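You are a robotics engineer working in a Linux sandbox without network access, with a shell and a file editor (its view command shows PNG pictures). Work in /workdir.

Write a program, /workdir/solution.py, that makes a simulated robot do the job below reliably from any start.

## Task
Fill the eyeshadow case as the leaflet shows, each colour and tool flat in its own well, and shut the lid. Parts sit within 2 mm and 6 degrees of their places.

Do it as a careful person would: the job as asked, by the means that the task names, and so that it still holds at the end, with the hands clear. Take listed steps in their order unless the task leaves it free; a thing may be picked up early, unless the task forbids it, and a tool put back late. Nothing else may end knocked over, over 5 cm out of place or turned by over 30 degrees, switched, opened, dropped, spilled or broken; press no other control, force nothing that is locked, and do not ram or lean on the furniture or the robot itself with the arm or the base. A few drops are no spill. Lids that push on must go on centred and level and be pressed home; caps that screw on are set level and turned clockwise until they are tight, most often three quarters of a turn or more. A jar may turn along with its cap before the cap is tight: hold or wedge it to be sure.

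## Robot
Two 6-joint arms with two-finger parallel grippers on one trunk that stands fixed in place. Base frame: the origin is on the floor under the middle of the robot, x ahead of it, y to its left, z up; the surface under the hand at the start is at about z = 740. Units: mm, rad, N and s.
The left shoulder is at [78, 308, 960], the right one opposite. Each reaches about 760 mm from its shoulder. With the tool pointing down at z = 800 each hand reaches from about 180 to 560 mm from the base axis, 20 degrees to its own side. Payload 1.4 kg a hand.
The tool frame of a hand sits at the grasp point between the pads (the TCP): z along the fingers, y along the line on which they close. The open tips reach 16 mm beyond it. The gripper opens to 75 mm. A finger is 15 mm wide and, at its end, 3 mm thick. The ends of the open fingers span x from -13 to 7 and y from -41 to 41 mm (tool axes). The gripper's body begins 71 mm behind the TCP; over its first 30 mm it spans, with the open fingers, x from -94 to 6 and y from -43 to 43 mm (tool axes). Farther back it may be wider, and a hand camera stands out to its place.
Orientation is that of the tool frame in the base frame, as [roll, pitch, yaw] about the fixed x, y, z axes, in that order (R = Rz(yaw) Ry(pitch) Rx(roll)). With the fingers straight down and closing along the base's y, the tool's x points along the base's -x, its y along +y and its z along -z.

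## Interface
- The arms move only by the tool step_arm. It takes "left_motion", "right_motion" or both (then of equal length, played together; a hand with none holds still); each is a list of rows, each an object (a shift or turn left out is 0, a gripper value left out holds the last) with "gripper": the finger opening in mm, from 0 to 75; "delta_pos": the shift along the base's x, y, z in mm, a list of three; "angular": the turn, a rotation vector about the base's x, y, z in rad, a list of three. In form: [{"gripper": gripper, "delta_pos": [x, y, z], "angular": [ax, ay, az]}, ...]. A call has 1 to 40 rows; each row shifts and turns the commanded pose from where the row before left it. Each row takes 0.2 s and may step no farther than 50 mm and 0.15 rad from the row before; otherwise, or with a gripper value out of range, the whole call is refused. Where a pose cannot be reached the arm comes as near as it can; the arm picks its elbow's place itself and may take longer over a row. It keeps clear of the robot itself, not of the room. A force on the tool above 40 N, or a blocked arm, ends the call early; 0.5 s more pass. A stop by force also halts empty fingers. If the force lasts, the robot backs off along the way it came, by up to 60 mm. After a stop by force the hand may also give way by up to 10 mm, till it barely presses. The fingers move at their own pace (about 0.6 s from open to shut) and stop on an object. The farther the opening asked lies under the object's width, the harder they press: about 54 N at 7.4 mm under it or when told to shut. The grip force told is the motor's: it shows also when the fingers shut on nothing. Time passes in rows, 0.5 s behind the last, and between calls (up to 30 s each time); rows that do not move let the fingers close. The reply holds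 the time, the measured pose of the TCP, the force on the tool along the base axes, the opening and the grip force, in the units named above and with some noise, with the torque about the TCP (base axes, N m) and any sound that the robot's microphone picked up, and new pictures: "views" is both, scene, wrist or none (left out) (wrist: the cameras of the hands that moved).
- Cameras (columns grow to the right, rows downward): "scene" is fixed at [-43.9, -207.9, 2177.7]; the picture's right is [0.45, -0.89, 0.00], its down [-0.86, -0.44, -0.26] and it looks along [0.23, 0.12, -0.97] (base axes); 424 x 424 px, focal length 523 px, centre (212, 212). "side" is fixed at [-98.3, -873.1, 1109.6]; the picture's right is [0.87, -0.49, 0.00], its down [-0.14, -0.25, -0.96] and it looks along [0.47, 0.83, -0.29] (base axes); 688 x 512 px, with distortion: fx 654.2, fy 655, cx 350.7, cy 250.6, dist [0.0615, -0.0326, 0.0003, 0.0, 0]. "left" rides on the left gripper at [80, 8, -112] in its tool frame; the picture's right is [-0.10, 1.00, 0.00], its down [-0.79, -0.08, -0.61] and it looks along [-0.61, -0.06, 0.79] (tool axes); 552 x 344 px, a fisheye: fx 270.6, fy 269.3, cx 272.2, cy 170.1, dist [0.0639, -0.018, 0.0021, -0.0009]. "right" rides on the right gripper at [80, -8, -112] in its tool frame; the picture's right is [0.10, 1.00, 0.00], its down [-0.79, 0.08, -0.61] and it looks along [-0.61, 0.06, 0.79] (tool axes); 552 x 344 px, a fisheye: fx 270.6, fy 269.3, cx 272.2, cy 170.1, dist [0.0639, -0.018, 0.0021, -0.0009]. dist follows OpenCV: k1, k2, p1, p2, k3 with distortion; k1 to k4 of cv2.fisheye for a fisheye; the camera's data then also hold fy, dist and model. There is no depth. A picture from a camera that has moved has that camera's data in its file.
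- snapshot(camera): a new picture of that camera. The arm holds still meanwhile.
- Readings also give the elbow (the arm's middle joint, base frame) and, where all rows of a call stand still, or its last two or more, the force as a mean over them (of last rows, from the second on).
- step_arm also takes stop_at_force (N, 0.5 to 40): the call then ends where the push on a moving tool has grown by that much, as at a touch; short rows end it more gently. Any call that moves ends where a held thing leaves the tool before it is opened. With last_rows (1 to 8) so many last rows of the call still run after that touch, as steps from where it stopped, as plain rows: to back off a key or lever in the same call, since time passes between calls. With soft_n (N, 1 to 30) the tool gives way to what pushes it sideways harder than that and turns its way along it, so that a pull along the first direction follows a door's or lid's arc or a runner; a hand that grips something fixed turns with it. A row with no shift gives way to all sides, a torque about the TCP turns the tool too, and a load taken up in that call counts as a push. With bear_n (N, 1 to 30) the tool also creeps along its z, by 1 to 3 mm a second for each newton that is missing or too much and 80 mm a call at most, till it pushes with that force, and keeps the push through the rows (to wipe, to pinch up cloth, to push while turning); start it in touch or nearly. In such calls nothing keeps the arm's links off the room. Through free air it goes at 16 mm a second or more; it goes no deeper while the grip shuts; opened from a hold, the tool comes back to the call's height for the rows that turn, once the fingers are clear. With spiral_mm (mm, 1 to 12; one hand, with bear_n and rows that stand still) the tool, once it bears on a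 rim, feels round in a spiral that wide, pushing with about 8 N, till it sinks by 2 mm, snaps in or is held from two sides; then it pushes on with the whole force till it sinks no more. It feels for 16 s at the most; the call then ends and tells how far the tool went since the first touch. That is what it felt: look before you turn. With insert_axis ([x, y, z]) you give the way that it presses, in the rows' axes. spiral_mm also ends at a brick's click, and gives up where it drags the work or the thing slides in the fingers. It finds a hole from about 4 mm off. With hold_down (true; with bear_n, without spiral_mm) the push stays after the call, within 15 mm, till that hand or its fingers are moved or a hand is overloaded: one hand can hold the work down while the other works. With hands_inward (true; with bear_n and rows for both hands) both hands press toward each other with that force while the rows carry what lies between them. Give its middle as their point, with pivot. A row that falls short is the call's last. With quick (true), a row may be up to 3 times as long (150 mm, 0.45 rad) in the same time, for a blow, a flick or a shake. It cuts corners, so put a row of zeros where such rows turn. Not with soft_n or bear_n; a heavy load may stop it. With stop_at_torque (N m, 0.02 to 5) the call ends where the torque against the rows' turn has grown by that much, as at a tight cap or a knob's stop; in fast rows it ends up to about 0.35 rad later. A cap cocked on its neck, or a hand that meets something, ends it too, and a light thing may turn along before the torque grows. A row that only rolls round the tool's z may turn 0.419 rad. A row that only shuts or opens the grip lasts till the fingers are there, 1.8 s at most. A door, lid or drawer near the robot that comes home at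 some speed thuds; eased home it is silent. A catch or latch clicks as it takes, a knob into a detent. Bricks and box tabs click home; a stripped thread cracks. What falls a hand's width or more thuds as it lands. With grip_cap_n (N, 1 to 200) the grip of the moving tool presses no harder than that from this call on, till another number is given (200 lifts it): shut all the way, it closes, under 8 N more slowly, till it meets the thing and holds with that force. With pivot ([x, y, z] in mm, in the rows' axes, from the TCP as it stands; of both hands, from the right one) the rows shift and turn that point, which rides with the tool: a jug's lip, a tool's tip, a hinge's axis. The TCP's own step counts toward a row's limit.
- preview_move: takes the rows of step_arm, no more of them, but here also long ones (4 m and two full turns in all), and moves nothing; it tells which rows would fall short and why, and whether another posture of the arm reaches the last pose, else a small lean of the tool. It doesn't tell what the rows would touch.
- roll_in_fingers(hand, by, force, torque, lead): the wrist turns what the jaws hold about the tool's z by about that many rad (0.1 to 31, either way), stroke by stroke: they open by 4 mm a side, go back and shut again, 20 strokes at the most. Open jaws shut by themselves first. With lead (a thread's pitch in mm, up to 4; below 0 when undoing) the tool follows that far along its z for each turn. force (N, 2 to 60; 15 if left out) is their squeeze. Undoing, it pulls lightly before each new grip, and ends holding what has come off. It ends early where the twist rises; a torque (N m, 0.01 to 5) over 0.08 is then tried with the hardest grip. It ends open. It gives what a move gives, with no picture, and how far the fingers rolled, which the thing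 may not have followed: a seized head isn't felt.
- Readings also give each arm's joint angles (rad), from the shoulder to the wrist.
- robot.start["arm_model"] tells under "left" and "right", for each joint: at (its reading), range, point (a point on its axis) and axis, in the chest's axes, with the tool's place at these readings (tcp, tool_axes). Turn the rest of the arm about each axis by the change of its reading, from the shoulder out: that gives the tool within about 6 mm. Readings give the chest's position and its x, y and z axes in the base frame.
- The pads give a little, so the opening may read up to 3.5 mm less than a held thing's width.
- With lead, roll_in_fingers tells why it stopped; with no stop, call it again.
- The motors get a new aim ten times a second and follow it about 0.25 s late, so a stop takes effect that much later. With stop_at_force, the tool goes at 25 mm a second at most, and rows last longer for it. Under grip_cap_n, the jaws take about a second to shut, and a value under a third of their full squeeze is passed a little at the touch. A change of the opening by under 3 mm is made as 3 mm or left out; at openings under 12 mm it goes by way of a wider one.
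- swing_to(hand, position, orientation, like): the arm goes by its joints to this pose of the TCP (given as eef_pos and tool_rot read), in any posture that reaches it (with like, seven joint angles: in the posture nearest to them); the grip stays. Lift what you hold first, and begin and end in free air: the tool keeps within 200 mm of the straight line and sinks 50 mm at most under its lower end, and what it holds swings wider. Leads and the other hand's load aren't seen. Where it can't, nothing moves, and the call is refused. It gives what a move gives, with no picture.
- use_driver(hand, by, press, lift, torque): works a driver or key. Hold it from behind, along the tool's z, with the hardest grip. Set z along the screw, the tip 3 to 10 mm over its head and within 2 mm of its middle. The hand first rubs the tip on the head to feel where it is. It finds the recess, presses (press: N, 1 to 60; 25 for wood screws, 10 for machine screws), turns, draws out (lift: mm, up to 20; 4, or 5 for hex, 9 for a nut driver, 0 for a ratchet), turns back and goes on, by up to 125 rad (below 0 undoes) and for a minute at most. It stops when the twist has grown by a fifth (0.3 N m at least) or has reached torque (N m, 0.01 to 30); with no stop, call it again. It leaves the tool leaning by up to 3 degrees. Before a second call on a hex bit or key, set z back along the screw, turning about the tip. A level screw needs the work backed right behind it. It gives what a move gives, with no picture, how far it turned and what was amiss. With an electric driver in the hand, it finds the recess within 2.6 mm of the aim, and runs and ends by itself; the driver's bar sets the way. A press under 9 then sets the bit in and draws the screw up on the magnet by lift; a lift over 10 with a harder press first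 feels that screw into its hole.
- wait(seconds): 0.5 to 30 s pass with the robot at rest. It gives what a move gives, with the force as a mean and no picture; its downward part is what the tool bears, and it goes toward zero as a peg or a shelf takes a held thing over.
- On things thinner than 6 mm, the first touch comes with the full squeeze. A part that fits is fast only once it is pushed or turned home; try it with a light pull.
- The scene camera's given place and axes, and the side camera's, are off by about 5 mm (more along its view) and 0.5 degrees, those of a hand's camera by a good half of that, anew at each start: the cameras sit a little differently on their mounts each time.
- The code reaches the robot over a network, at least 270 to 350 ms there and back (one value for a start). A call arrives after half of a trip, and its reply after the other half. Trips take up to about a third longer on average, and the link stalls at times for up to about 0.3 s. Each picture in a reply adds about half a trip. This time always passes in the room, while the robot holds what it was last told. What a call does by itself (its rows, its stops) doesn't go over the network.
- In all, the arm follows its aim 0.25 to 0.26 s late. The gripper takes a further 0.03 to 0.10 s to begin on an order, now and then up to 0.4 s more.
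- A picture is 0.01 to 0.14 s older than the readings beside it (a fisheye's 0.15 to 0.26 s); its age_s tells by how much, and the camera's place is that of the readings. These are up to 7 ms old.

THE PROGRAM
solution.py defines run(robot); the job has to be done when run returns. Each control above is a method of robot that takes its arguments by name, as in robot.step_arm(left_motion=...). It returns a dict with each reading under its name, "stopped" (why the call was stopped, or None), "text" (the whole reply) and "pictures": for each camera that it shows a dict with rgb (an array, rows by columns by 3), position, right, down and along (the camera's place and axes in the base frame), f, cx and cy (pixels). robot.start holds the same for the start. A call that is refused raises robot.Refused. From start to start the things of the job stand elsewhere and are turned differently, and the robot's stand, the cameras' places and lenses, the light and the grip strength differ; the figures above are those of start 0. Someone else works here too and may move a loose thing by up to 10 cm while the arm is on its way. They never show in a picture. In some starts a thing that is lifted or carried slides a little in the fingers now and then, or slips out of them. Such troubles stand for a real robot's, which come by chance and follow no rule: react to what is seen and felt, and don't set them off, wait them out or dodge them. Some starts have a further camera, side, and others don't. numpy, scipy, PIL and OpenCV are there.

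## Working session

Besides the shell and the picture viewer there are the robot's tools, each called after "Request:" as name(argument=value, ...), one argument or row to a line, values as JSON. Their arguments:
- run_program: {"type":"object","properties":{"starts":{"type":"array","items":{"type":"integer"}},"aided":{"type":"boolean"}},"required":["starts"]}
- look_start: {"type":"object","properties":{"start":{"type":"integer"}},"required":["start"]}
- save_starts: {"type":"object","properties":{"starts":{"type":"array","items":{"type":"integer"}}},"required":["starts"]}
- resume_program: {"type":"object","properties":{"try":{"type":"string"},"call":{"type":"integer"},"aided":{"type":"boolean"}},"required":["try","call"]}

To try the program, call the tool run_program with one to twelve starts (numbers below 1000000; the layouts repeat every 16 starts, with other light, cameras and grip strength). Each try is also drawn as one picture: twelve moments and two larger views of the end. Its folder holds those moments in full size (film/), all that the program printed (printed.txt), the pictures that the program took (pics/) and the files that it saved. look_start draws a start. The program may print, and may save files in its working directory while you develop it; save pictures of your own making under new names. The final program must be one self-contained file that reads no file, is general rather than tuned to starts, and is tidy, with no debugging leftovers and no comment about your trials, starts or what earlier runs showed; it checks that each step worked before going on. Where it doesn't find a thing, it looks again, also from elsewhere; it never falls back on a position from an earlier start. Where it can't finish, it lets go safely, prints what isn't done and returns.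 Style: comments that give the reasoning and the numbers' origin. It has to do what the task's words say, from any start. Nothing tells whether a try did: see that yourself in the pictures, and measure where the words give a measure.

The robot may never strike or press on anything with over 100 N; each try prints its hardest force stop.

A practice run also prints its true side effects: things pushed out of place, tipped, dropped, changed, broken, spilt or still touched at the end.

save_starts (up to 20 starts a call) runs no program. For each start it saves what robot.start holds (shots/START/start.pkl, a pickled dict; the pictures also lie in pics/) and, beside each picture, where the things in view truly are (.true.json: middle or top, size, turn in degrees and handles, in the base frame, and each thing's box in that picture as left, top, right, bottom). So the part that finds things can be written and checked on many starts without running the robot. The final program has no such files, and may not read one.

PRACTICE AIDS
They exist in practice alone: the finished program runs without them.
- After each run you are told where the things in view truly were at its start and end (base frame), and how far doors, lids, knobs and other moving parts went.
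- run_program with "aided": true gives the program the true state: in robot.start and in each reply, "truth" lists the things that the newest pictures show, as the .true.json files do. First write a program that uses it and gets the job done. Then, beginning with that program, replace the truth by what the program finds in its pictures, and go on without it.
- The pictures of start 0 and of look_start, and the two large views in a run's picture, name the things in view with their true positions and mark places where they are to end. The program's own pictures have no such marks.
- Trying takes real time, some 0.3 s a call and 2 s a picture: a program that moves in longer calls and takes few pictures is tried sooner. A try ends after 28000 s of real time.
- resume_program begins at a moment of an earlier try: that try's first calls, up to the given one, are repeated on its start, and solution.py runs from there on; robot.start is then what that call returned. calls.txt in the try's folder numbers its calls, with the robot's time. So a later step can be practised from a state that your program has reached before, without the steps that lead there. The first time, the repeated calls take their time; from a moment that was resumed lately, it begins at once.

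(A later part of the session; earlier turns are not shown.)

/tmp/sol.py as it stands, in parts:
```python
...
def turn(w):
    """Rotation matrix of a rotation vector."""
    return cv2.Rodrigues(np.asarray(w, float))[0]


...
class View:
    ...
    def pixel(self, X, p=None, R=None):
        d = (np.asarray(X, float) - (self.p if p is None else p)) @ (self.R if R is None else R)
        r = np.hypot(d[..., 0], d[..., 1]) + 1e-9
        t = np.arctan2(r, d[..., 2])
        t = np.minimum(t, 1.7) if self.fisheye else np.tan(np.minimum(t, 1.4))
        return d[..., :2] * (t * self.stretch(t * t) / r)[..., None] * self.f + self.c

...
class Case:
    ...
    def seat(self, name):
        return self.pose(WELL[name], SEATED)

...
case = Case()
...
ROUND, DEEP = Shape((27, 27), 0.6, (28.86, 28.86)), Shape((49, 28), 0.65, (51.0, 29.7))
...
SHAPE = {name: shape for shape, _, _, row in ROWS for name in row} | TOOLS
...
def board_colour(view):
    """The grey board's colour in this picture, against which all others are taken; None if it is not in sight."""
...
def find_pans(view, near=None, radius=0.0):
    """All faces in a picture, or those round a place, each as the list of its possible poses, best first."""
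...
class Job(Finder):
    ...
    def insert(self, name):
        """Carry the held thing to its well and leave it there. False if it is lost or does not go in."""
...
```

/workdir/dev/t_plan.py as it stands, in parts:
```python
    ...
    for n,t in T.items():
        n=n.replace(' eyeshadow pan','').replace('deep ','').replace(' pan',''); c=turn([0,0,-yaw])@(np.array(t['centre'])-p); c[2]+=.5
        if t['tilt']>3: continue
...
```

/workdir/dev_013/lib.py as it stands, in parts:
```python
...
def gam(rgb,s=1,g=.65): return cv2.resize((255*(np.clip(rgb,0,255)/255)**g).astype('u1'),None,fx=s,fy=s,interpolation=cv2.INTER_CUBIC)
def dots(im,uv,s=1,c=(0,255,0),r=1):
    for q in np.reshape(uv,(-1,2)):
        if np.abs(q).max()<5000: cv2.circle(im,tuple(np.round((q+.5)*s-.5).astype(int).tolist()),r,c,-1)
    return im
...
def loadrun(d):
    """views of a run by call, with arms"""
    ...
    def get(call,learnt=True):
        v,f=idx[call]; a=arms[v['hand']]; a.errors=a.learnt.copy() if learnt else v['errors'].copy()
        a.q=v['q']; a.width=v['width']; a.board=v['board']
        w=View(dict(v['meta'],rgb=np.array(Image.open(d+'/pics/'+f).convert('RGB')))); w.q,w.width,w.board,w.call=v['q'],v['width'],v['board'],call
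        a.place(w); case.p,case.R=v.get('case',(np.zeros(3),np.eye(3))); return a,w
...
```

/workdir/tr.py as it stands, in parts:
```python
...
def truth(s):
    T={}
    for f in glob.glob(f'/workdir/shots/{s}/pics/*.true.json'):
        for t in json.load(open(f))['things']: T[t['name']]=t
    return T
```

```bash
cd /workdir; sh() { awk -v a=$2 -v b=$3 '$1>=a && $1<=b' runs/016_start$1/log.txt | grep -v "note" | cut -d' ' -f1,3- | sed 's/  */ /g; s/\[ /[/g' | cut -c1-${4:-170}; }; sh 35 431 452 | grep -v "trim"; echo; sh 42 478 492
```

```text
431 found pink [-4.34 245.14 1.38] [-0. 0. 1.] -7.60 True 1.42
431 plan pink 2.67 (left (0 33) 0.98) True
434 sight [-4.34 245.14 1.38] [-1.31 0.2 -0. ] [-0.08 0.02 -0. ] 0.92 -0.47
436 settle [1.14 -0.4 -2.18] [-2.63 -13.59 3.02 10.72 -3.27 -3.55] [2. 31. -5. -43. 7. 4.] [0. 1. -0. -1. 0. 0.]
436 touch [0.9 -0.8 -2.18]
437 blind
437 round it [1.14 -0.4 -3.14]
438 settle [-0.25 -0.68 -1.23] [-3.69 -6.34 4.8 -5.29 -3.72 -4.48] [1. 5. -5. -16. 7. 3.] [0. 1. -0. -1. 0. 0.]
438 round it [-0.82 -0.48 -1.23]
439 settle [-0.36 -1.16 0.41] [-4.66 3.2 -3.3 2.24 -2.55 -4.23] [3. 11. -11. -11. 8. 3.] [0. 1. -0. -1. 0. 0.]
439 round it [-0.52 -0.72 1.02]
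440 closed 25.40 31.70
441 not felt False
444 not felt False
444 entry pink 1.59 7.31 [-0.17 -0.98 0. ] 13.00
445 settle [0.22 2.07 0.58] [3.96 8.19 -14.35 13.51 0.03 0.69] [7. 24. 2. -12. 10. 8.] [0. 1. 1. -1. 0. 0.]
445 off [-5.45] 1.69 0.59 [-0.34 -0.26 0.19] tips 4.29
446 off [-2.71] -0.98 -1.05 [-0.91 0.75 -0.26] tips 2.55
447 not felt False
447 off [-4.15] 0.51 -1.91 [-0.83 0.76 -0.04] tips 1.69
448 off [-3.32] -0.07 -2.02 [-0.96 1.05 -0.13] tips 1.50
449 not felt False
449 off [-4.12] 0.60 -1.94 [-1.03 1.08 -0. ] tips 1.57
450 off [-3.62] 0.40 -1.83 [-1.19 1.15 -0.04] tips 1.67
451 not felt False
451 off [-4.21] 0.64 -2.01 [-1.18 1.16 0.03] tips 1.49
452 settle [-2.28 2.94 0.03] [5.4 1.22 -1.2 -9.23 -0.5 3.99] [8. 18. 13. -34. 6. 8.] [0. 1. 1. -1. 0. 0.]
452 off [-7.32] -0.42 0.02 [0.43 0.21 0.1 ] tips 3.75

478 found yellow [201.07 194.14 1.41] [-0. -0. 1.] -7.60 True 1.87
478 plan yellow 7.66 (left (0 50) 5.56) True
480 sight [201.07 194.14 1.41] [1.89 1.7 -0. ] [-0.08 0.27 -0. ] 1.00 -0.61
482 settle [3.51 -0.45 -0.91] [-0.82 -13.25 13.55 15.73 0.05 -1.46] [4. 11. 12. -17. 9. 4.] [0. 1. -0. -1. 0. 0.]
482 touch [3.19 -1.52 -0.91]
483 blind
483 round it [3.55 0.42 -3.38]
484 settle [3.1 -0.71 4.69] [-1.5 -0.92 12.46 1.85 -1.18 -1.21] [5. 11. 5. -13. 8. 7.] [0. 1. -0. -1. 0. 0.]
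484 round it [1.43 -0.11 4.69]
485 settle [2.36 -1.02 5.29] [-1.97 0.74 14.32 -6.24 -1.54 -1.62] [4. 12. 5. -19. 7. 5.] [0. 1. -0. -1. 0. 0.]
485 round it [0.09 -0.55 2.94]
486 settle [4.1 -1.74 5.4 ] [-2.44 -4.24 19.7 1.61 1.23 -1.95] [5. 11. 2. -7. 11. 5.] [0. 1. -0. -1. 0. 0.]
486 round it [1.91 -0.5 1.58]
487 settle [1.37 -2.08 3.19] [-3.35 13.03 -21.95 22.02 -1.3 -2.57] [4. 23. -27. 7. 8. 4.] [0. 1. -0. -1. 0. 0.]
487 round it [-1.58 -1.31 -1.41]
488 closed 21.30 0.10
488 NOT HELD 21.30
```

```bash
cd /workdir; sed -n 1,299p dev/p4_pans.py | sed -n '1,268p'
```

```text
# ---------------------------------------------------------------- finding pans

# Brightness, and two colour differences that count double: the metal round the powder has every brightness.
OPPONENT = np.array([[1, 1, 1], [3, -3, 0], [1.7, 1.7, -3.4]], np.float32).T / 3


def board_colour(view):
    """The grey board's colour in this picture, against which all others are taken; None if it is not in sight."""
    x, y = np.meshgrid(np.arange(-100, 215, 12.0), np.arange(-330, 335, 12.0))
    X = np.stack([x.ravel(), y.ravel(), np.full(x.size, BOARD_Z)], 1)
    X = X[(np.abs(case.local(X)[:, 1]) > CASE[1] + 12) | (case.local(X)[:, 0] < -CASE[0] - 8)]
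    uv = view.pixel(X)
    seen = view.shows(uv, 8) & (unit(X - view.p)[:, 2] < -0.4)
    return np.median(view.sample(view.rgb, uv[seen]), axis=0) if seen.sum() > 20 else None


def patches(view):
    """Outlines of evenly coloured, convex patches that could be a pan's face."""
    smooth = cv2.GaussianBlur(np.sqrt(view.rgb + 8), (0, 0), 1.0) @ OPPONENT
    slope = np.sqrt((cv2.Sobel(smooth, -1, 1, 0) ** 2 + cv2.Sobel(smooth, -1, 0, 1) ** 2).sum(2))
    found = []
    for level in np.percentile(slope, 35) * np.array([9, 5.5, 3.6, 2.6, 2.0]):
        even = cv2.morphologyEx(((slope < level) & (view.hidden == 0)).astype(np.uint8), cv2.MORPH_OPEN, np.ones((3, 3)))
        _, labels, stats, middles = cv2.connectedComponentsWithStats(even, connectivity=4)
        spots = view.on_level(middles, BOARD_Z)
        mm = np.linalg.norm(spots - view.p, axis=1) / view.f[0]
        area = stats[:, 4] * mm ** 2
        for k in np.nonzero((stats[:, 4] > 25) & (area > 60) & (area < 2000) & (mm < 2))[0]:
            x, y, w, h, count = stats[k]
            hull = cv2.convexHull(np.argwhere(labels[y:y + h, x:x + w] == k)[:, ::-1].astype(np.int32))[:, 0] + [x, y]
            if count > 0.85 * cv2.contourArea(hull) and all(np.linalg.norm(middles[k] - m) > 2.5 for m, _ in found):
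                found.append((middles[k], hull.astype(float)))
    return [hull for _, hull in found]


def widened(uv, pixels):
    ring = pixels * np.array([heading(a)[:2] for a in np.arange(12) * np.pi / 6])
    return cv2.convexHull((uv[:, None] + ring).reshape(-1, 2).astype(np.float32))[:, 0]


def poses_of(view, uv, shape):
    """The poses in which a face of this shape has the outline's middle and second moments."""
    rays = view.ray(uv)
    axis = unit(rays.mean(0))
    right = unit(np.cross(view.R[:, 1], axis))
    frame = np.c_[right, np.cross(axis, right), axis]
    flat = 1000 * rays @ frame[:, :2] / (rays @ axis)[:, None]
    m = cv2.moments(flat.astype(np.float32))
    middle = np.array([m["m10"], m["m01"]]) / m["m00"]
    sizes, axes = np.linalg.eigh(np.array([[m["mu20"], m["mu11"]], [m["mu11"], m["mu02"]]]) / m["m00"])
    root = axes * np.sqrt(np.maximum(sizes, 1e-3)) @ axes.T
    # Stretched to equal moments a rectangle is a square, whose sides show its turn.
    angle = rad(cv2.minAreaRect(((flat - middle) @ np.linalg.inv(root)).astype(np.float32))[2])
    for spin in (0.0,) if shape.round else (angle, angle + np.pi / 2):
        A = root @ turn([0, 0, spin])[:2, :2] / shape.moments
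        _, s, vt = np.linalg.svd(A)
        for sign in (-1, 1):
            long, short = (frame @ np.vstack([A / s[0], sign * np.sqrt(1 - (s[1] / s[0]) ** 2) * vt[1]])).T
            yield view.p + frame @ np.r_[middle, 1000] / s[0], np.c_[long, -short, np.cross(short, long)]


class Sight:
    """Where a face's outline runs in one picture: going outward, the first clear step away from its colour.

    Blur moves that step inward by some 0.2 mm, more or less so with colour and lens: `grow` is this likely error.
    """
    grow = -0.2

    def __init__(self, view, shape, p, R, reach):
        self.view, self.edge = view, shape.edge
        inner = view.pixel(p + np.concatenate([shape.edge[::2, 0] * 0.3, shape.edge[:, 0] * 0.62]) @ R.T)
        inner = view.sample(view.rgb, inner[view.shows(inner, 1)])
        uv, n = across(view, placed(self.edge, p, R))
        seen = view.shows(uv - n * reach, 2) & view.shows(uv + n * 2, 2)
        self.index, self.uv, self.n = np.zeros(0, int), uv[:0], n[:0]
        self.shown, self.colour, self.rim = seen.mean(), np.ones(3), 0.0
        if len(inner) < 12 or seen.sum() < 8:
            return
        self.colour = np.median(inner, axis=0)
        s, rgb = profiles(view, view.rgb, uv[seen], n[seen], reach)
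        change = ndi.gaussian_filter1d((rgb - self.colour) @ OPPONENT, 2.0, axis=1)
        offset, good = self.steps(s, change)
        self.index, self.uv, self.n = np.nonzero(seen)[0][good], (uv[seen] + n[seen] * offset[:, None])[good], n[seen][good]
        if good.any():
            self.rim = np.median(np.where(np.abs(s - offset[:, None]) < 1.2, change[..., 0], -np.inf).max(1)[good])

    def steps(self, s, change):
        slope = 4 * np.gradient(np.linalg.norm(change, axis=2), axis=1)
        least = np.maximum(0.4 * slope.max(1, keepdims=True), 2.5)
        top = (slope >= least) & (slope >= np.roll(slope, -1, 1)) & (slope >= np.roll(slope, 1, 1))
        first = top[:, 2:].argmax(1) + 2
        offset, height = peaks(s, np.where(np.arange(len(s)) <= first[:, None] + 1, slope, 0))
        return offset, height >= least[:, 0]

    def misfit(self, p, R, grow, shift=0.0):
        edge = self.edge[self.index]
        return ((self.view.pixel(p + (edge[:, 0] + grow * edge[:, 2]) @ R.T) + shift - self.uv) * self.n).sum(1)


class RimSight(Sight):
    """Against the dark case, the outer edge of the bright rim is the plainer one: the steepest fall in brightness."""
    grow = 0.6

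    def steps(self, s, change):
        offset, fall = peaks(s, -4 * np.gradient(change[..., 0], axis=1))
        return offset, fall > 4


class ToolSight(Sight):
    """Where a handle's outline runs in one picture: the steepest fall of its tinge."""
    grow = 0.0

    def __init__(self, view, shape, p, R, reach):
        self.view, self.edge = view, shape.outline((view.p - p) @ R)
        uv, n = across(view, placed(self.edge, p, R))
        seen = view.shows(uv - n * 2, 2) & view.shows(uv + n * 2, 2)
        s, tinge = profiles(view, shape.tinge(view), uv, n, reach)
        offset, fall = peaks(s, -4 * ndi.gaussian_filter1d(tinge, 2.5, axis=1, order=1))
        good = seen & (fall > 0.05)
        self.index, self.uv, self.n, self.shown = np.nonzero(good)[0], (uv + n * offset[:, None])[good], n[good], seen.mean()


class Fit:
    """The pose of a face that best explains some sights, held near (p, R) within `spread` (mm and 0.01 rad).

    Each outline may be too large or small by `give` mm, and each earlier picture shifted by `sway` pixels.
    """

    def __init__(self, shape, sights, p, R, spread, floor=None, give=0.3, sway=1.2):
        count = len(sights)

        def pose(x):
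            return p + x[:3], R @ turn(0.01 * x[3:6])

        def misfit(x):
            at, axes = pose(x)
            shifts = np.r_[x[6 + count:], 0, 0].reshape(-1, 2)
            out = [s.misfit(at, axes, s.grow + grow, shift) for s, grow, shift in zip(sights, x[6:], shifts)]
            if floor is not None:
                out.append(np.full(25, 0.2 * (shape.hull(at, axes)[:, 2].min() - floor)))
            return np.concatenate(out)

        spread = np.r_[spread, np.full(count, give), np.full(2 * count - 2, sway)]
        if shape.tool:
            spread[3] = 0.01  # a turn about its own axis does not show
        x = solve(misfit, np.zeros(len(spread)), spread, 0.7, 0.5, rounds=3)
        self.shape, self.sights, (self.p, self.R), self.grow = shape, sights, pose(x), sights[-1].grow + x[5 + count]
        r = misfit(x)
        found = sum(len(s.index) for s in sights)
        shown = sum(s.shown * len(s.edge) for s in sights)
        self.support = (np.abs(r[:found]) < (1.2 if shape.tool else 0.7)).sum() / max(shown, 1)
        self.cost = 0.5 * np.log1p((r / 0.5) ** 2).sum() + 0.8 * (shown - found) + ((x / spread) ** 2).sum()
        self.tilt = np.arccos(np.clip(self.R[2, 2], -1, 1))


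FREE = np.array([30, 30, 30, 50, 50, 50])
FLAT = np.array([30, 30, 1.0, 1.0, 1.0, 50])


def levelled(R):
    return turn([0, 0, np.arctan2(R[1, 0], R[0, 0])])


def rest(shape, sights, p, R):
    """The likeliest way in which a pan near this pose rests: flat on a surface, or leaning with its foot on one."""
    eye, fits = sights[-1].view.p, []
    for floor in (TABLE_Z, BOARD_Z, 0.0, WELL_Z, WELL_Z + HEIGHT) + (REST_Z,) * shape.tool:
        for axes, spread in ((levelled(R), FLAT), (R, FREE)):
            flat = spread is FLAT
            rise = -shape.hull(np.zeros(3), axes)[:, 2].min()
            scale = (floor + rise - eye[2]) / (p[2] - eye[2])
            at = eye + (p - eye) * scale
            hull = shape.hull(at, axes)
            foot = at if flat else hull[hull[:, 2].argmin()]
            surface = 0.0 if floor > BOARD_Z else floor
            borne = outside(at, *RESTS) < 0 if floor == REST_Z else ground(foot, -4) <= surface <= ground(foot, 4)
            if borne and floor in (0.0, WELL_Z) and (flat or floor == WELL_Z):
                borne = case.sinks(hull if flat else foot) == (floor == WELL_Z)
            if abs(scale - 1) > 0.17 or not borne or (flat and R[2, 2] < 0.9):
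                continue
            fit = Fit(shape, sights, at, axes, spread, None if flat else floor)
            hull = shape.hull(fit.p, fit.R)
            # Nothing reaches into the board, and a pan can only lean where there is an edge to lean on.
            fit.cost += max(0, (np.minimum(ground(hull, -2), BOARD_Z) - hull[:, 2]).max() - 1.5) ** 2
            # It seldom lies on top of others, or on the board among the rests.
            fit.cost += 6 * (floor > 0) + 4 * (shape.tool and floor == BOARD_Z and outside(at, *RESTS) < 0)
            if not flat:
                propped = floor > BOARD_Z or (ground(hull, 3).max() > floor and fit.tilt > 0.2)
                fit.cost += 3 if propped or fit.tilt > 1.35 else 9
            fit.floor, fit.flat = floor, flat
            fits.append(fit)
    return min(fits, key=lambda f: f.cost, default=None)


def misfits(shape, colour, dim=0.0):
    """How badly each name fits a colour. Shade changes the hue little, the brightness much, the more so by `dim`."""
    names = {**{n: c for n, c in COLOUR.items() if SHAPE[n] is shape}, **OTHERS}
    known, colour = np.array(list(names.values())), np.maximum(colour, 0.01)
    shade = np.log(colour.sum() / known.sum(1))
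    hue = np.log((colour / np.exp(shade)[:, None] + 0.2) / (known + 0.2))
    return dict(zip(names, np.hypot(np.linalg.norm(hue, axis=1) / 0.05, (shade + 0.2 * dim) / (0.16 + 0.08 * dim))))


def named(fit):
    sight = fit.sights[-1]
    if fit.shape.tool:
        fit.name = next(name for name in TOOLS if TOOLS[name] is fit.shape)
        fit.doubt = 8 * (1 - fit.support) + np.linalg.norm(fit.p - sight.view.p) / 200
        return fit
    fit.misfits = misfits(fit.shape, sight.colour / sight.view.board, max(fit.tilt, 1.0 * (case.distance(fit.p) < 0)))
    fit.name, fit.doubt = min(fit.misfits.items(), key=lambda item: item[1])
    if fit.name in ("black", "well"):
        fit.name = "black" if sight.rim > 0.08 * sight.view.board.mean() and fit.grow < sight.grow + 0.9 else "well"
    fit.doubt += 8 * (1 - fit.support) + np.linalg.norm(fit.p - sight.view.p) / 200
    return fit


def may_be(fit, name):
    """Whether a face could have this colour. In the hand's shadow white, grey and bare metal look much alike."""
    return named(fit).name == name or not fit.shape.tool and name != "black" and fit.misfits[name] < min(fit.misfits.values()) + 1.8


def follow(view, shape, p, R, reaches=(3.5, 2.5), spread=FREE, give=0.4, floor=None, dark=False):
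    """The thing near a guessed pose, by whichever kind of outline is the cleaner; None if it is not there."""
    fits = []
    dark = dark or case.distance(view.on_level(view.pixel(p), 0.0)) < 10
    for kind in (ToolSight,) if shape.tool else (Sight, RimSight) if dark else (Sight,):
        at, axes = p, R
        for reach in reaches:
            fit = Fit(shape, [kind(view, shape, at, axes, reach)], p, R, spread, floor, give)
            at, axes = fit.p, fit.R
            if fit.support < 0.4:
                break
        fits += [fit] * int(fit.support > 0.7)
    return min(fits, key=lambda fit: fit.cost, default=None)


def find_pans(view, near=None, radius=0.0):
    """All faces in a picture, or those round a place, each as the list of its possible poses, best first."""
    found = []
    for uv in patches(view):
        spot = view.on_level(uv.mean(0), BOARD_Z)
        away = np.linalg.norm(spot - view.p)
        if near is not None and np.linalg.norm((spot - near)[:2]) > radius + 20 or view.p[2] < 0.3 * away:
            continue
        fits = []
        colour = np.median(view.sample(view.rgb, (uv + uv.mean(0)) / 2), axis=0) / view.board
        for shape in (ROUND, DEEP):
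            if min(min(misfits(shape, colour, dim).values()) for dim in (0, 1.2)) > 6:
                continue
            # A patch ends two to four pixels inside its edge, the farther the stronger the contrast.
            for p, R in (pose for pixels in (2.2, 3.7) for pose in poses_of(view, widened(uv, pixels), shape)):
                if any(f.shape is shape and f.support > 0.9 and f.R[:, 2] @ R[:, 2] > 0.96 for f in fits):
                    continue
                if abs(np.linalg.norm(p - view.p) / away - 1) < 0.3 and R[2, 2] > -0.3 and unit(view.p - p) @ R[:, 2] > 0.22:
                    fit = follow(view, shape, p, R, give=0.01)
                    fit = fit and fit.sights[0].shown > 0.6 and rest(shape, fit.sights, fit.p, fit.R)
                    if fit and fit.support > 0.7 and fit.R[2, 2] > -0.25 and unit(view.p - fit.p) @ fit.R[:, 2] > 0.22:
                        fits.append(named(fit))
        fits = sorted((f for f in fits if f.name != "well" and f.doubt < 8), key=lambda f: f.cost / len(f.shape.edge))
        if fits:
            found.append([f for k, f in enumerate(fits) if f.shape is fits[0].shape and all(f.R[:, 2] @ g.R[:, 2] < 0.99 for g in fits[:k])])
    found.sort(key=lambda fits: fits[0].cost)
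    return [f for k, f in enumerate(found) if all(np.linalg.norm(f[0].p - g[0].p) > 9 for g in found[:k])]
```

```bash
cd /workdir/dev; cat > sv.py <<'E'
from lib import *
# sv.py run_start calls... [z=zoom] [c=x0,y0,x1,y1] [p=x,y,z marker]
run=sys.argv[1]; r,get,calls=loadrun(run); o=dict(a.split('=') for a in sys.argv[2:] if '=' in a); z=float(o.get('z',1)); x0,y0,x1,y1=map(int,o.get('c','0,0,552,344').split(',')); ims=[]
for c in [int(a) for a in sys.argv[2:] if '=' not in a]:
    c=min(k for k in calls if k>=c); a,v=get(c,False); im=gam(v.rgb,z)
    if 'p' in o: dots(im,v.pixel(np.array(list(map(float,o['p'].split(','))))+ROUND.edge[::2,0]),z)
    im=im[int(y0*z):int(y1*z),int(x0*z):int(x1*z)].copy(); cv2.putText(im,str(c),(4,14),0,.5,(255,0,0)); ims.append(im)
n=int(o.get('n',2)); ims+=[ims[0]*0]*(-len(ims)%n)
cv2.imwrite('/workdir/v/a.png',np.vstack([np.hstack(ims[k:k+n]) for k in range(0,len(ims),n)])[...,::-1])
E
python3 sv.py 016_start42 480 483 489 493 p=202.96,195.84,1.4
```

```text
(no output)
```

View /workdir/v/a.png

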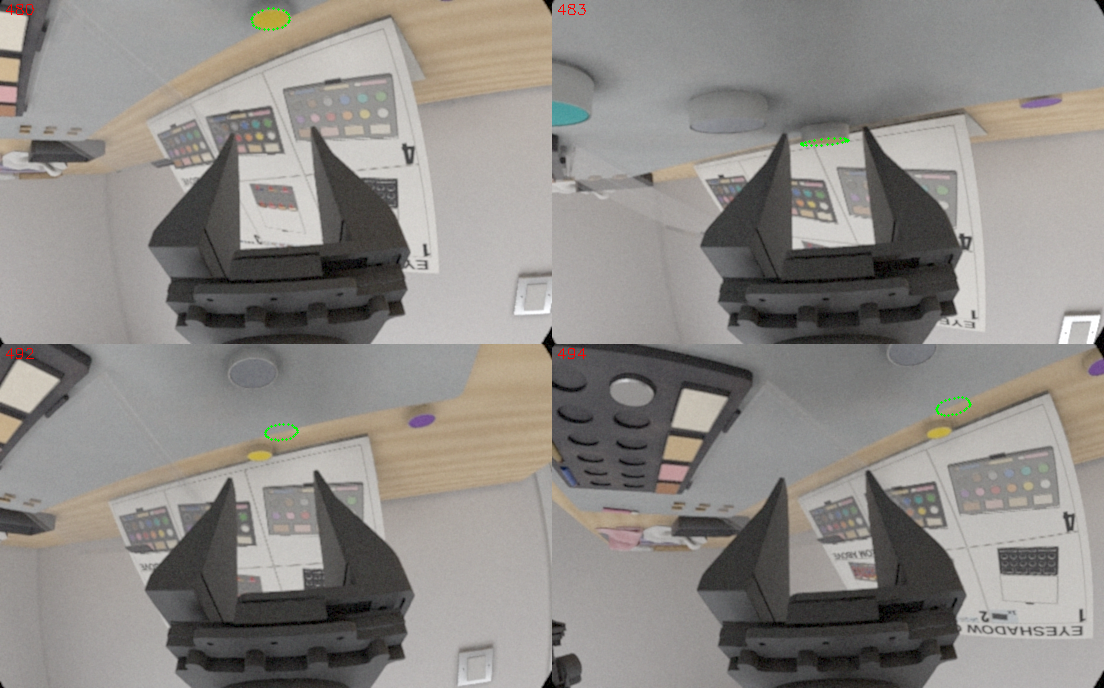

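```bash
cd /workdir; sh() { awk -v a=$2 -v b=$3 '$1>=a && $1<=b' runs/016_start$1/log.txt | grep -v "settle" | cut -d' ' -f1,3- | sed 's/  */ /g; s/\[ /[/g' | cut -c1-${4:-230}; }; sh 42 420 475 | grep -v "trim\|off\|round it"; cd dev; python3 sv.py 016_start42 429 435 450 454 457 473 c=100,0,452,230 n=3 z=1.2; grep -n "^COLOUR\|^OTHERS\|^ROWS" -A6 p2_model.py | head -24
```

```text
421 note ((green 18 237 1 0 2.4) (rose 46 -15 9 0 3.0) (champagne 46 45 9 0 2.9) (teal 70 208 1 0 1.8) (pearl 46 105 8 0 2.6) (red 41 355 -5 32 1.7) (grey 125 210 3 5 3.3) (champagne 217 280 0 26 4.8))
423 note ((purple 254 314 -11 0 1.7) (blue -30 228 1 0 1.6) (green 19 238 1 0 1.9) (teal 71 209 1 0 1.8) (pearl 50 109 9 0 2.7) (champagne 50 49 9 0 3.2) (white -136 224 -11 0 3.0) (grey 129 210 2 0 3.8) (metal -170 66 -8 6 4.8))
425 note ((pink -125 300 -6 90 3.2) (grey -140 223 -5 34 3.4))
427 note ((pink -125 299 -6 91 3.0) (metal -139 220 -10 4 1.9))
429 note ((blue -33 224 1 0 1.6) (white -139 220 -11 0 3.2))
429 found white [-138.82 220.03 -10.65] [-0. 0. 1.] -19.60 True 3.18
429 plan white 1.76 (left (0 14) 0.23) True
431 gone metal
431 note ((white -120 349 -6 87 1.9) (pink -123 299 -8 13 3.7) (metal -145 226 -4 75 2.2))
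433 note ((white -120 352 -5 34 1.3))
435 note ((metal -139 224 -11 0 2.1) (white -122 352 -5 32 1.5) (pink -126 301 -6 89 3.3))
435 found white [-121.27 351.74 -5.35] [-0.33 0.42 0.85] -19.60 False 1.52
435 plan white 8.50 (left (0 -30) 0.09) False
437 sight [-121.27 351.74 -5.35] [0.58 1.53 0.3 ] [0.06 0.12 -0.04] 0.90 0.94
439 closed 25.70 51.60
440 not felt None
442 put down [-82. 210. 4.59] [-0.13 -0.23 0.97] 2.42
447 note ((white -138 222 -11 0 2.7))
450 note ((blue -32 225 1 0 3.6) (orange -126 172 -6 91 2.5) (pink -125 299 -6 90 2.8) (metal -138 221 -11 0 2.3) (metal -82 213 1 0 3.6))
452 note ((blue -32 225 1 0 1.7) (white -81 214 1 0 2.7) (orange -126 172 -6 91 2.7))
454 note ((blue -32 223 1 0 1.7) (white -82 212 1 0 1.2) (white -138 220 -11 0 3.2))
454 found white [-137.85 219.57 -11.18] [-0. -0. 1.] -19.60 True 3.73
454 plan white 1.79 (left (0 14) 0.26) True
456 sight [-137.85 219.57 -11.18] [-1.39 1.59 0. ] [-0.02 -0.58 -0.01] 0.90 0.20
457 touch [-0.28 -2.16 -2.89]
458 gone metal
460 closed 25.40 51.50
461 held [0.54 -0.2 11.43] [-0.25 -0.01 -0.97] moved [3.15 -0.31 0.02] [0.55 0.58 0. ] grow -0.18 0.88
464 held [1. 0.08 11.91] [-0.21 -0.05 -0.98] moved [-0.07 0.13 -0.66] [1.14 -3.51 0.95] grow 0.91 0.92
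464 entry white 2.34 4.95 [-0.83 0.56 0. ] 19.00
468 held [1.41 -0.11 11.84] [-0.21 -0.01 -0.98] moved [-0.38 0.12 -0.14] [0.41 -0.13 0.13] grow 0.72 1.00
470 held [1.43 -0.12 11.82] [-0.21 -0.01 -0.98] moved [-0.09 -0.08 0.02] [0.27 -0.26 0.13] grow 0.68 1.00
472 held [1.42 -0.09 11.8 ] [-0.21 -0.01 -0.98] moved [-0.05 -0.08 0.03] [0.27 -0.25 0.12] grow 0.67 1.00
475 DONE white
132:ROWS = [(DEEP, 55.2, 63.45, {"pearl": (1.45, 1.38, 1.27), "champagne": (1.3, 1.07, 0.78), "rose": (1.37, 0.97, 0.98),
133-                             "bronze": (1.0, 0.62, 0.41)}),
134-        (ROUND, 11.95, 42.3, {"white": (1.5, 1.49, 1.48), "yellow": (1.42, 1.19, 0.24), "orange": (1.5, 0.76, 0.28),
135-                              "red": (1.2, 0.27, 0.3), "pink": (1.52, 0.87, 1.14), "purple": (0.68, 0.38, 0.97)}),
136-        (ROUND, -31.3, 42.3, {"green": (0.47, 0.91, 0.39), "teal": (0.19, 0.93, 0.95), "blue": (0.32, 0.55, 1.15),
137-                              "grey": (0.84, 0.85, 0.91), "brown": (0.68, 0.44, 0.28), "black": (0.22, 0.21, 0.22)})]
138-SHAPE = {name: shape for shape, _, _, row in ROWS for name in row} | TOOLS
139:COLOUR = {name: np.array(colour) for *_, row in ROWS for name, colour in row.items()}
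140-# The leaflet's second step puts in the tools, in the front row with their tips to the right, and the deep pans.
141-WELL = {name: np.array([x, pitch * ((len(row) - 1) / 2 - k), WELL_Z + HEIGHT])
142-        for _, x, pitch, row in [(None, -66.0, 84.6, TOOLS), *ROWS] for k, name in enumerate(row)}
143-SEATED = turn([0, 0, -np.pi / 2])
144-# What else has a pan's outline: the bare metal of one that lies face down, and an empty well.
145:OTHERS = {"metal": np.array([1.0, 0.98, 0.95]), "well": np.array([0.36, 0.35, 0.36])}
146-
147-
148-def case_outline(camera):
149-    """The dark case against the board: a wall that faces the camera shows its foot, the others their top."""
150-    sides = []
151-    for axis in (0, 1):
```

View /workdir/v/a.png

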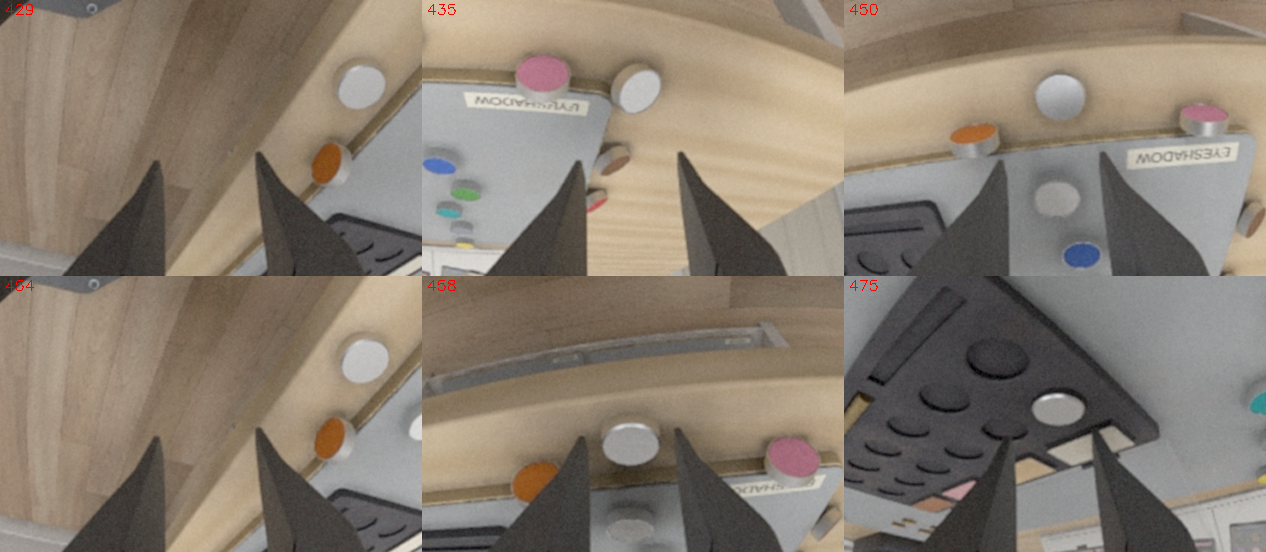

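```bash
cd /workdir/dev; cat ../tr.py | head -30; cat > mine4.py <<'E'
from lib import *
import sys; sys.path.insert(0,'..')
from tr import truth
out=[]
for run in sys.argv[2:]:
    s=int(run.split('start')[1])%16; r,get,calls=loadrun(run); T={}
    for n,t in truth(s).items():
        n=n.replace(' eyeshadow pan','').replace('deep ','').replace(' pan',''); T[n]=(turn([0,0,-r['yaw']])@(np.array(t['centre'])-r['origin']),t['tilt'])
    off=None; last=None
    for vv in r['views']:
        a,v=get(vv['call'],False)
        if vv['call']<50: a,v=get(vv['call'])
        if v.p[2]<115 or (last is not None and np.linalg.norm(v.p-last)<12): continue
        last=v.p; b=board_colour(v); v.board=v.board if b is None else b
        for fits in find_pans(v):
            f=fits[0]; n=min(T,key=lambda n:np.linalg.norm((T[n][0]-f.p)[:2])); d=np.linalg.norm((T[n][0]-f.p)[:2])
            lab=('metal' if T[n][1]>150 else n) if d<30 and T[n][0] is not None and SHAPE[n] is f.shape and n not in vv['filled'] else 'junk'
            for m in vv['filled']:
                if np.linalg.norm(case.seat(m)[0]-f.p)<18: lab='S'+m
            uv=v.pixel(f.p); k=int(np.ceil(42*v.f[0]/np.linalg.norm(f.p-v.p))); 
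            S=f.sights[-1]; w=copy.copy(v)
            x0,y0=np.maximum(np.round(uv).astype(int)-k,0); 
            out.append(dict(run=run,call=vv['call'],lab=lab,name=f.name,doubt=f.doubt,p=f.p,R=f.R,round=f.shape.round,floor=f.floor,flat=f.flat,support=f.support,colour=S.colour,board=v.board,rim=S.rim,eye=v.p,kind=type(S).__name__,grow=f.grow,d=d))
    print(run,len(out),flush=True)
pickle.dump(out,open(sys.argv[1],'wb'))
E
(OMP_NUM_THREADS=1 python3 mine4.py a.pkl 016_start42 014_start10 016_start32 > ../v/a.txt 2>&1 &) ; OMP_NUM_THREADS=1 timeout 570 python3 mine4.py b.pkl 016_start35 016_start37 016_start23 014_start13; cat ../v/a.txt
```

```text
import json,glob
def truth(s):
    T={}
    for f in glob.glob(f'/workdir/shots/{s}/pics/*.true.json'):
        for t in json.load(open(f))['things']: T[t['name']]=t
    return T
016_start35 1329
016_start42 1450
014_start10 1951
```

```bash
cd /workdir; ls; ls dev; wc -l dev/p*.py; cat v/a.txt | tail -20; ls -la dev/*.pkl
```

```text
dev
dev_010
dev_013
pics
runs
shots
solution.py
start0
tr.py
v
an.py
an2.py
ba.pkl
build.py
cal.pkl
cam.py
caseba.py
devtail.py
e_drift.py
e_full.py
e_lid.py
e_mix.py
e_run.py
e_spiral.py
e_step.py
e_touch.py
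ed.py
ex3.py
ex4.py
exh.py
exhead.py
fba.py
fing.py
kfit.py
kin.py
lib.py
mine.py
mine2.py
mine3.py
mine4.py
mkviews.py
mont.py
p1_core.py
p2_model.py
p3_arm.py
p4_pans.py
p5_room.py
p6_move.py
p7_plan.py
p8_find.py
p9_job.py
prof.py
rows.pkl
sv.py
t_cal.py
t_cal2.py
t_casemove.py
t_col.py
t_joint.py
t_k.py
t_lid.py
t_pan.py
t_plan.py
t_rows.py
t_sit.py
t_tmp.py
t_tmp2.py
t_tool.py
t_trim.py
t_v.py
t_wells.py
views.pkl
   237 dev/p1_core.py
   207 dev/p2_model.py
   240 dev/p3_arm.py
   299 dev/p4_pans.py
    66 dev/p5_room.py
   191 dev/p6_move.py
   260 dev/p7_plan.py
   214 dev/p8_find.py
   373 dev/p9_job.py
    21 dev/prof.py
  2108 total
016_start42 1450
014_start10 1951
-rw-r--r-- 1 agent agent      8430 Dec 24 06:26 dev/ba.pkl
-rw-r--r-- 1 agent agent      2021 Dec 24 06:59 dev/cal.pkl
-rw-r--r-- 1 agent agent    778267 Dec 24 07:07 dev/rows.pkl
-rw-r--r-- 1 agent agent 144878553 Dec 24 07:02 dev/views.pkl
```

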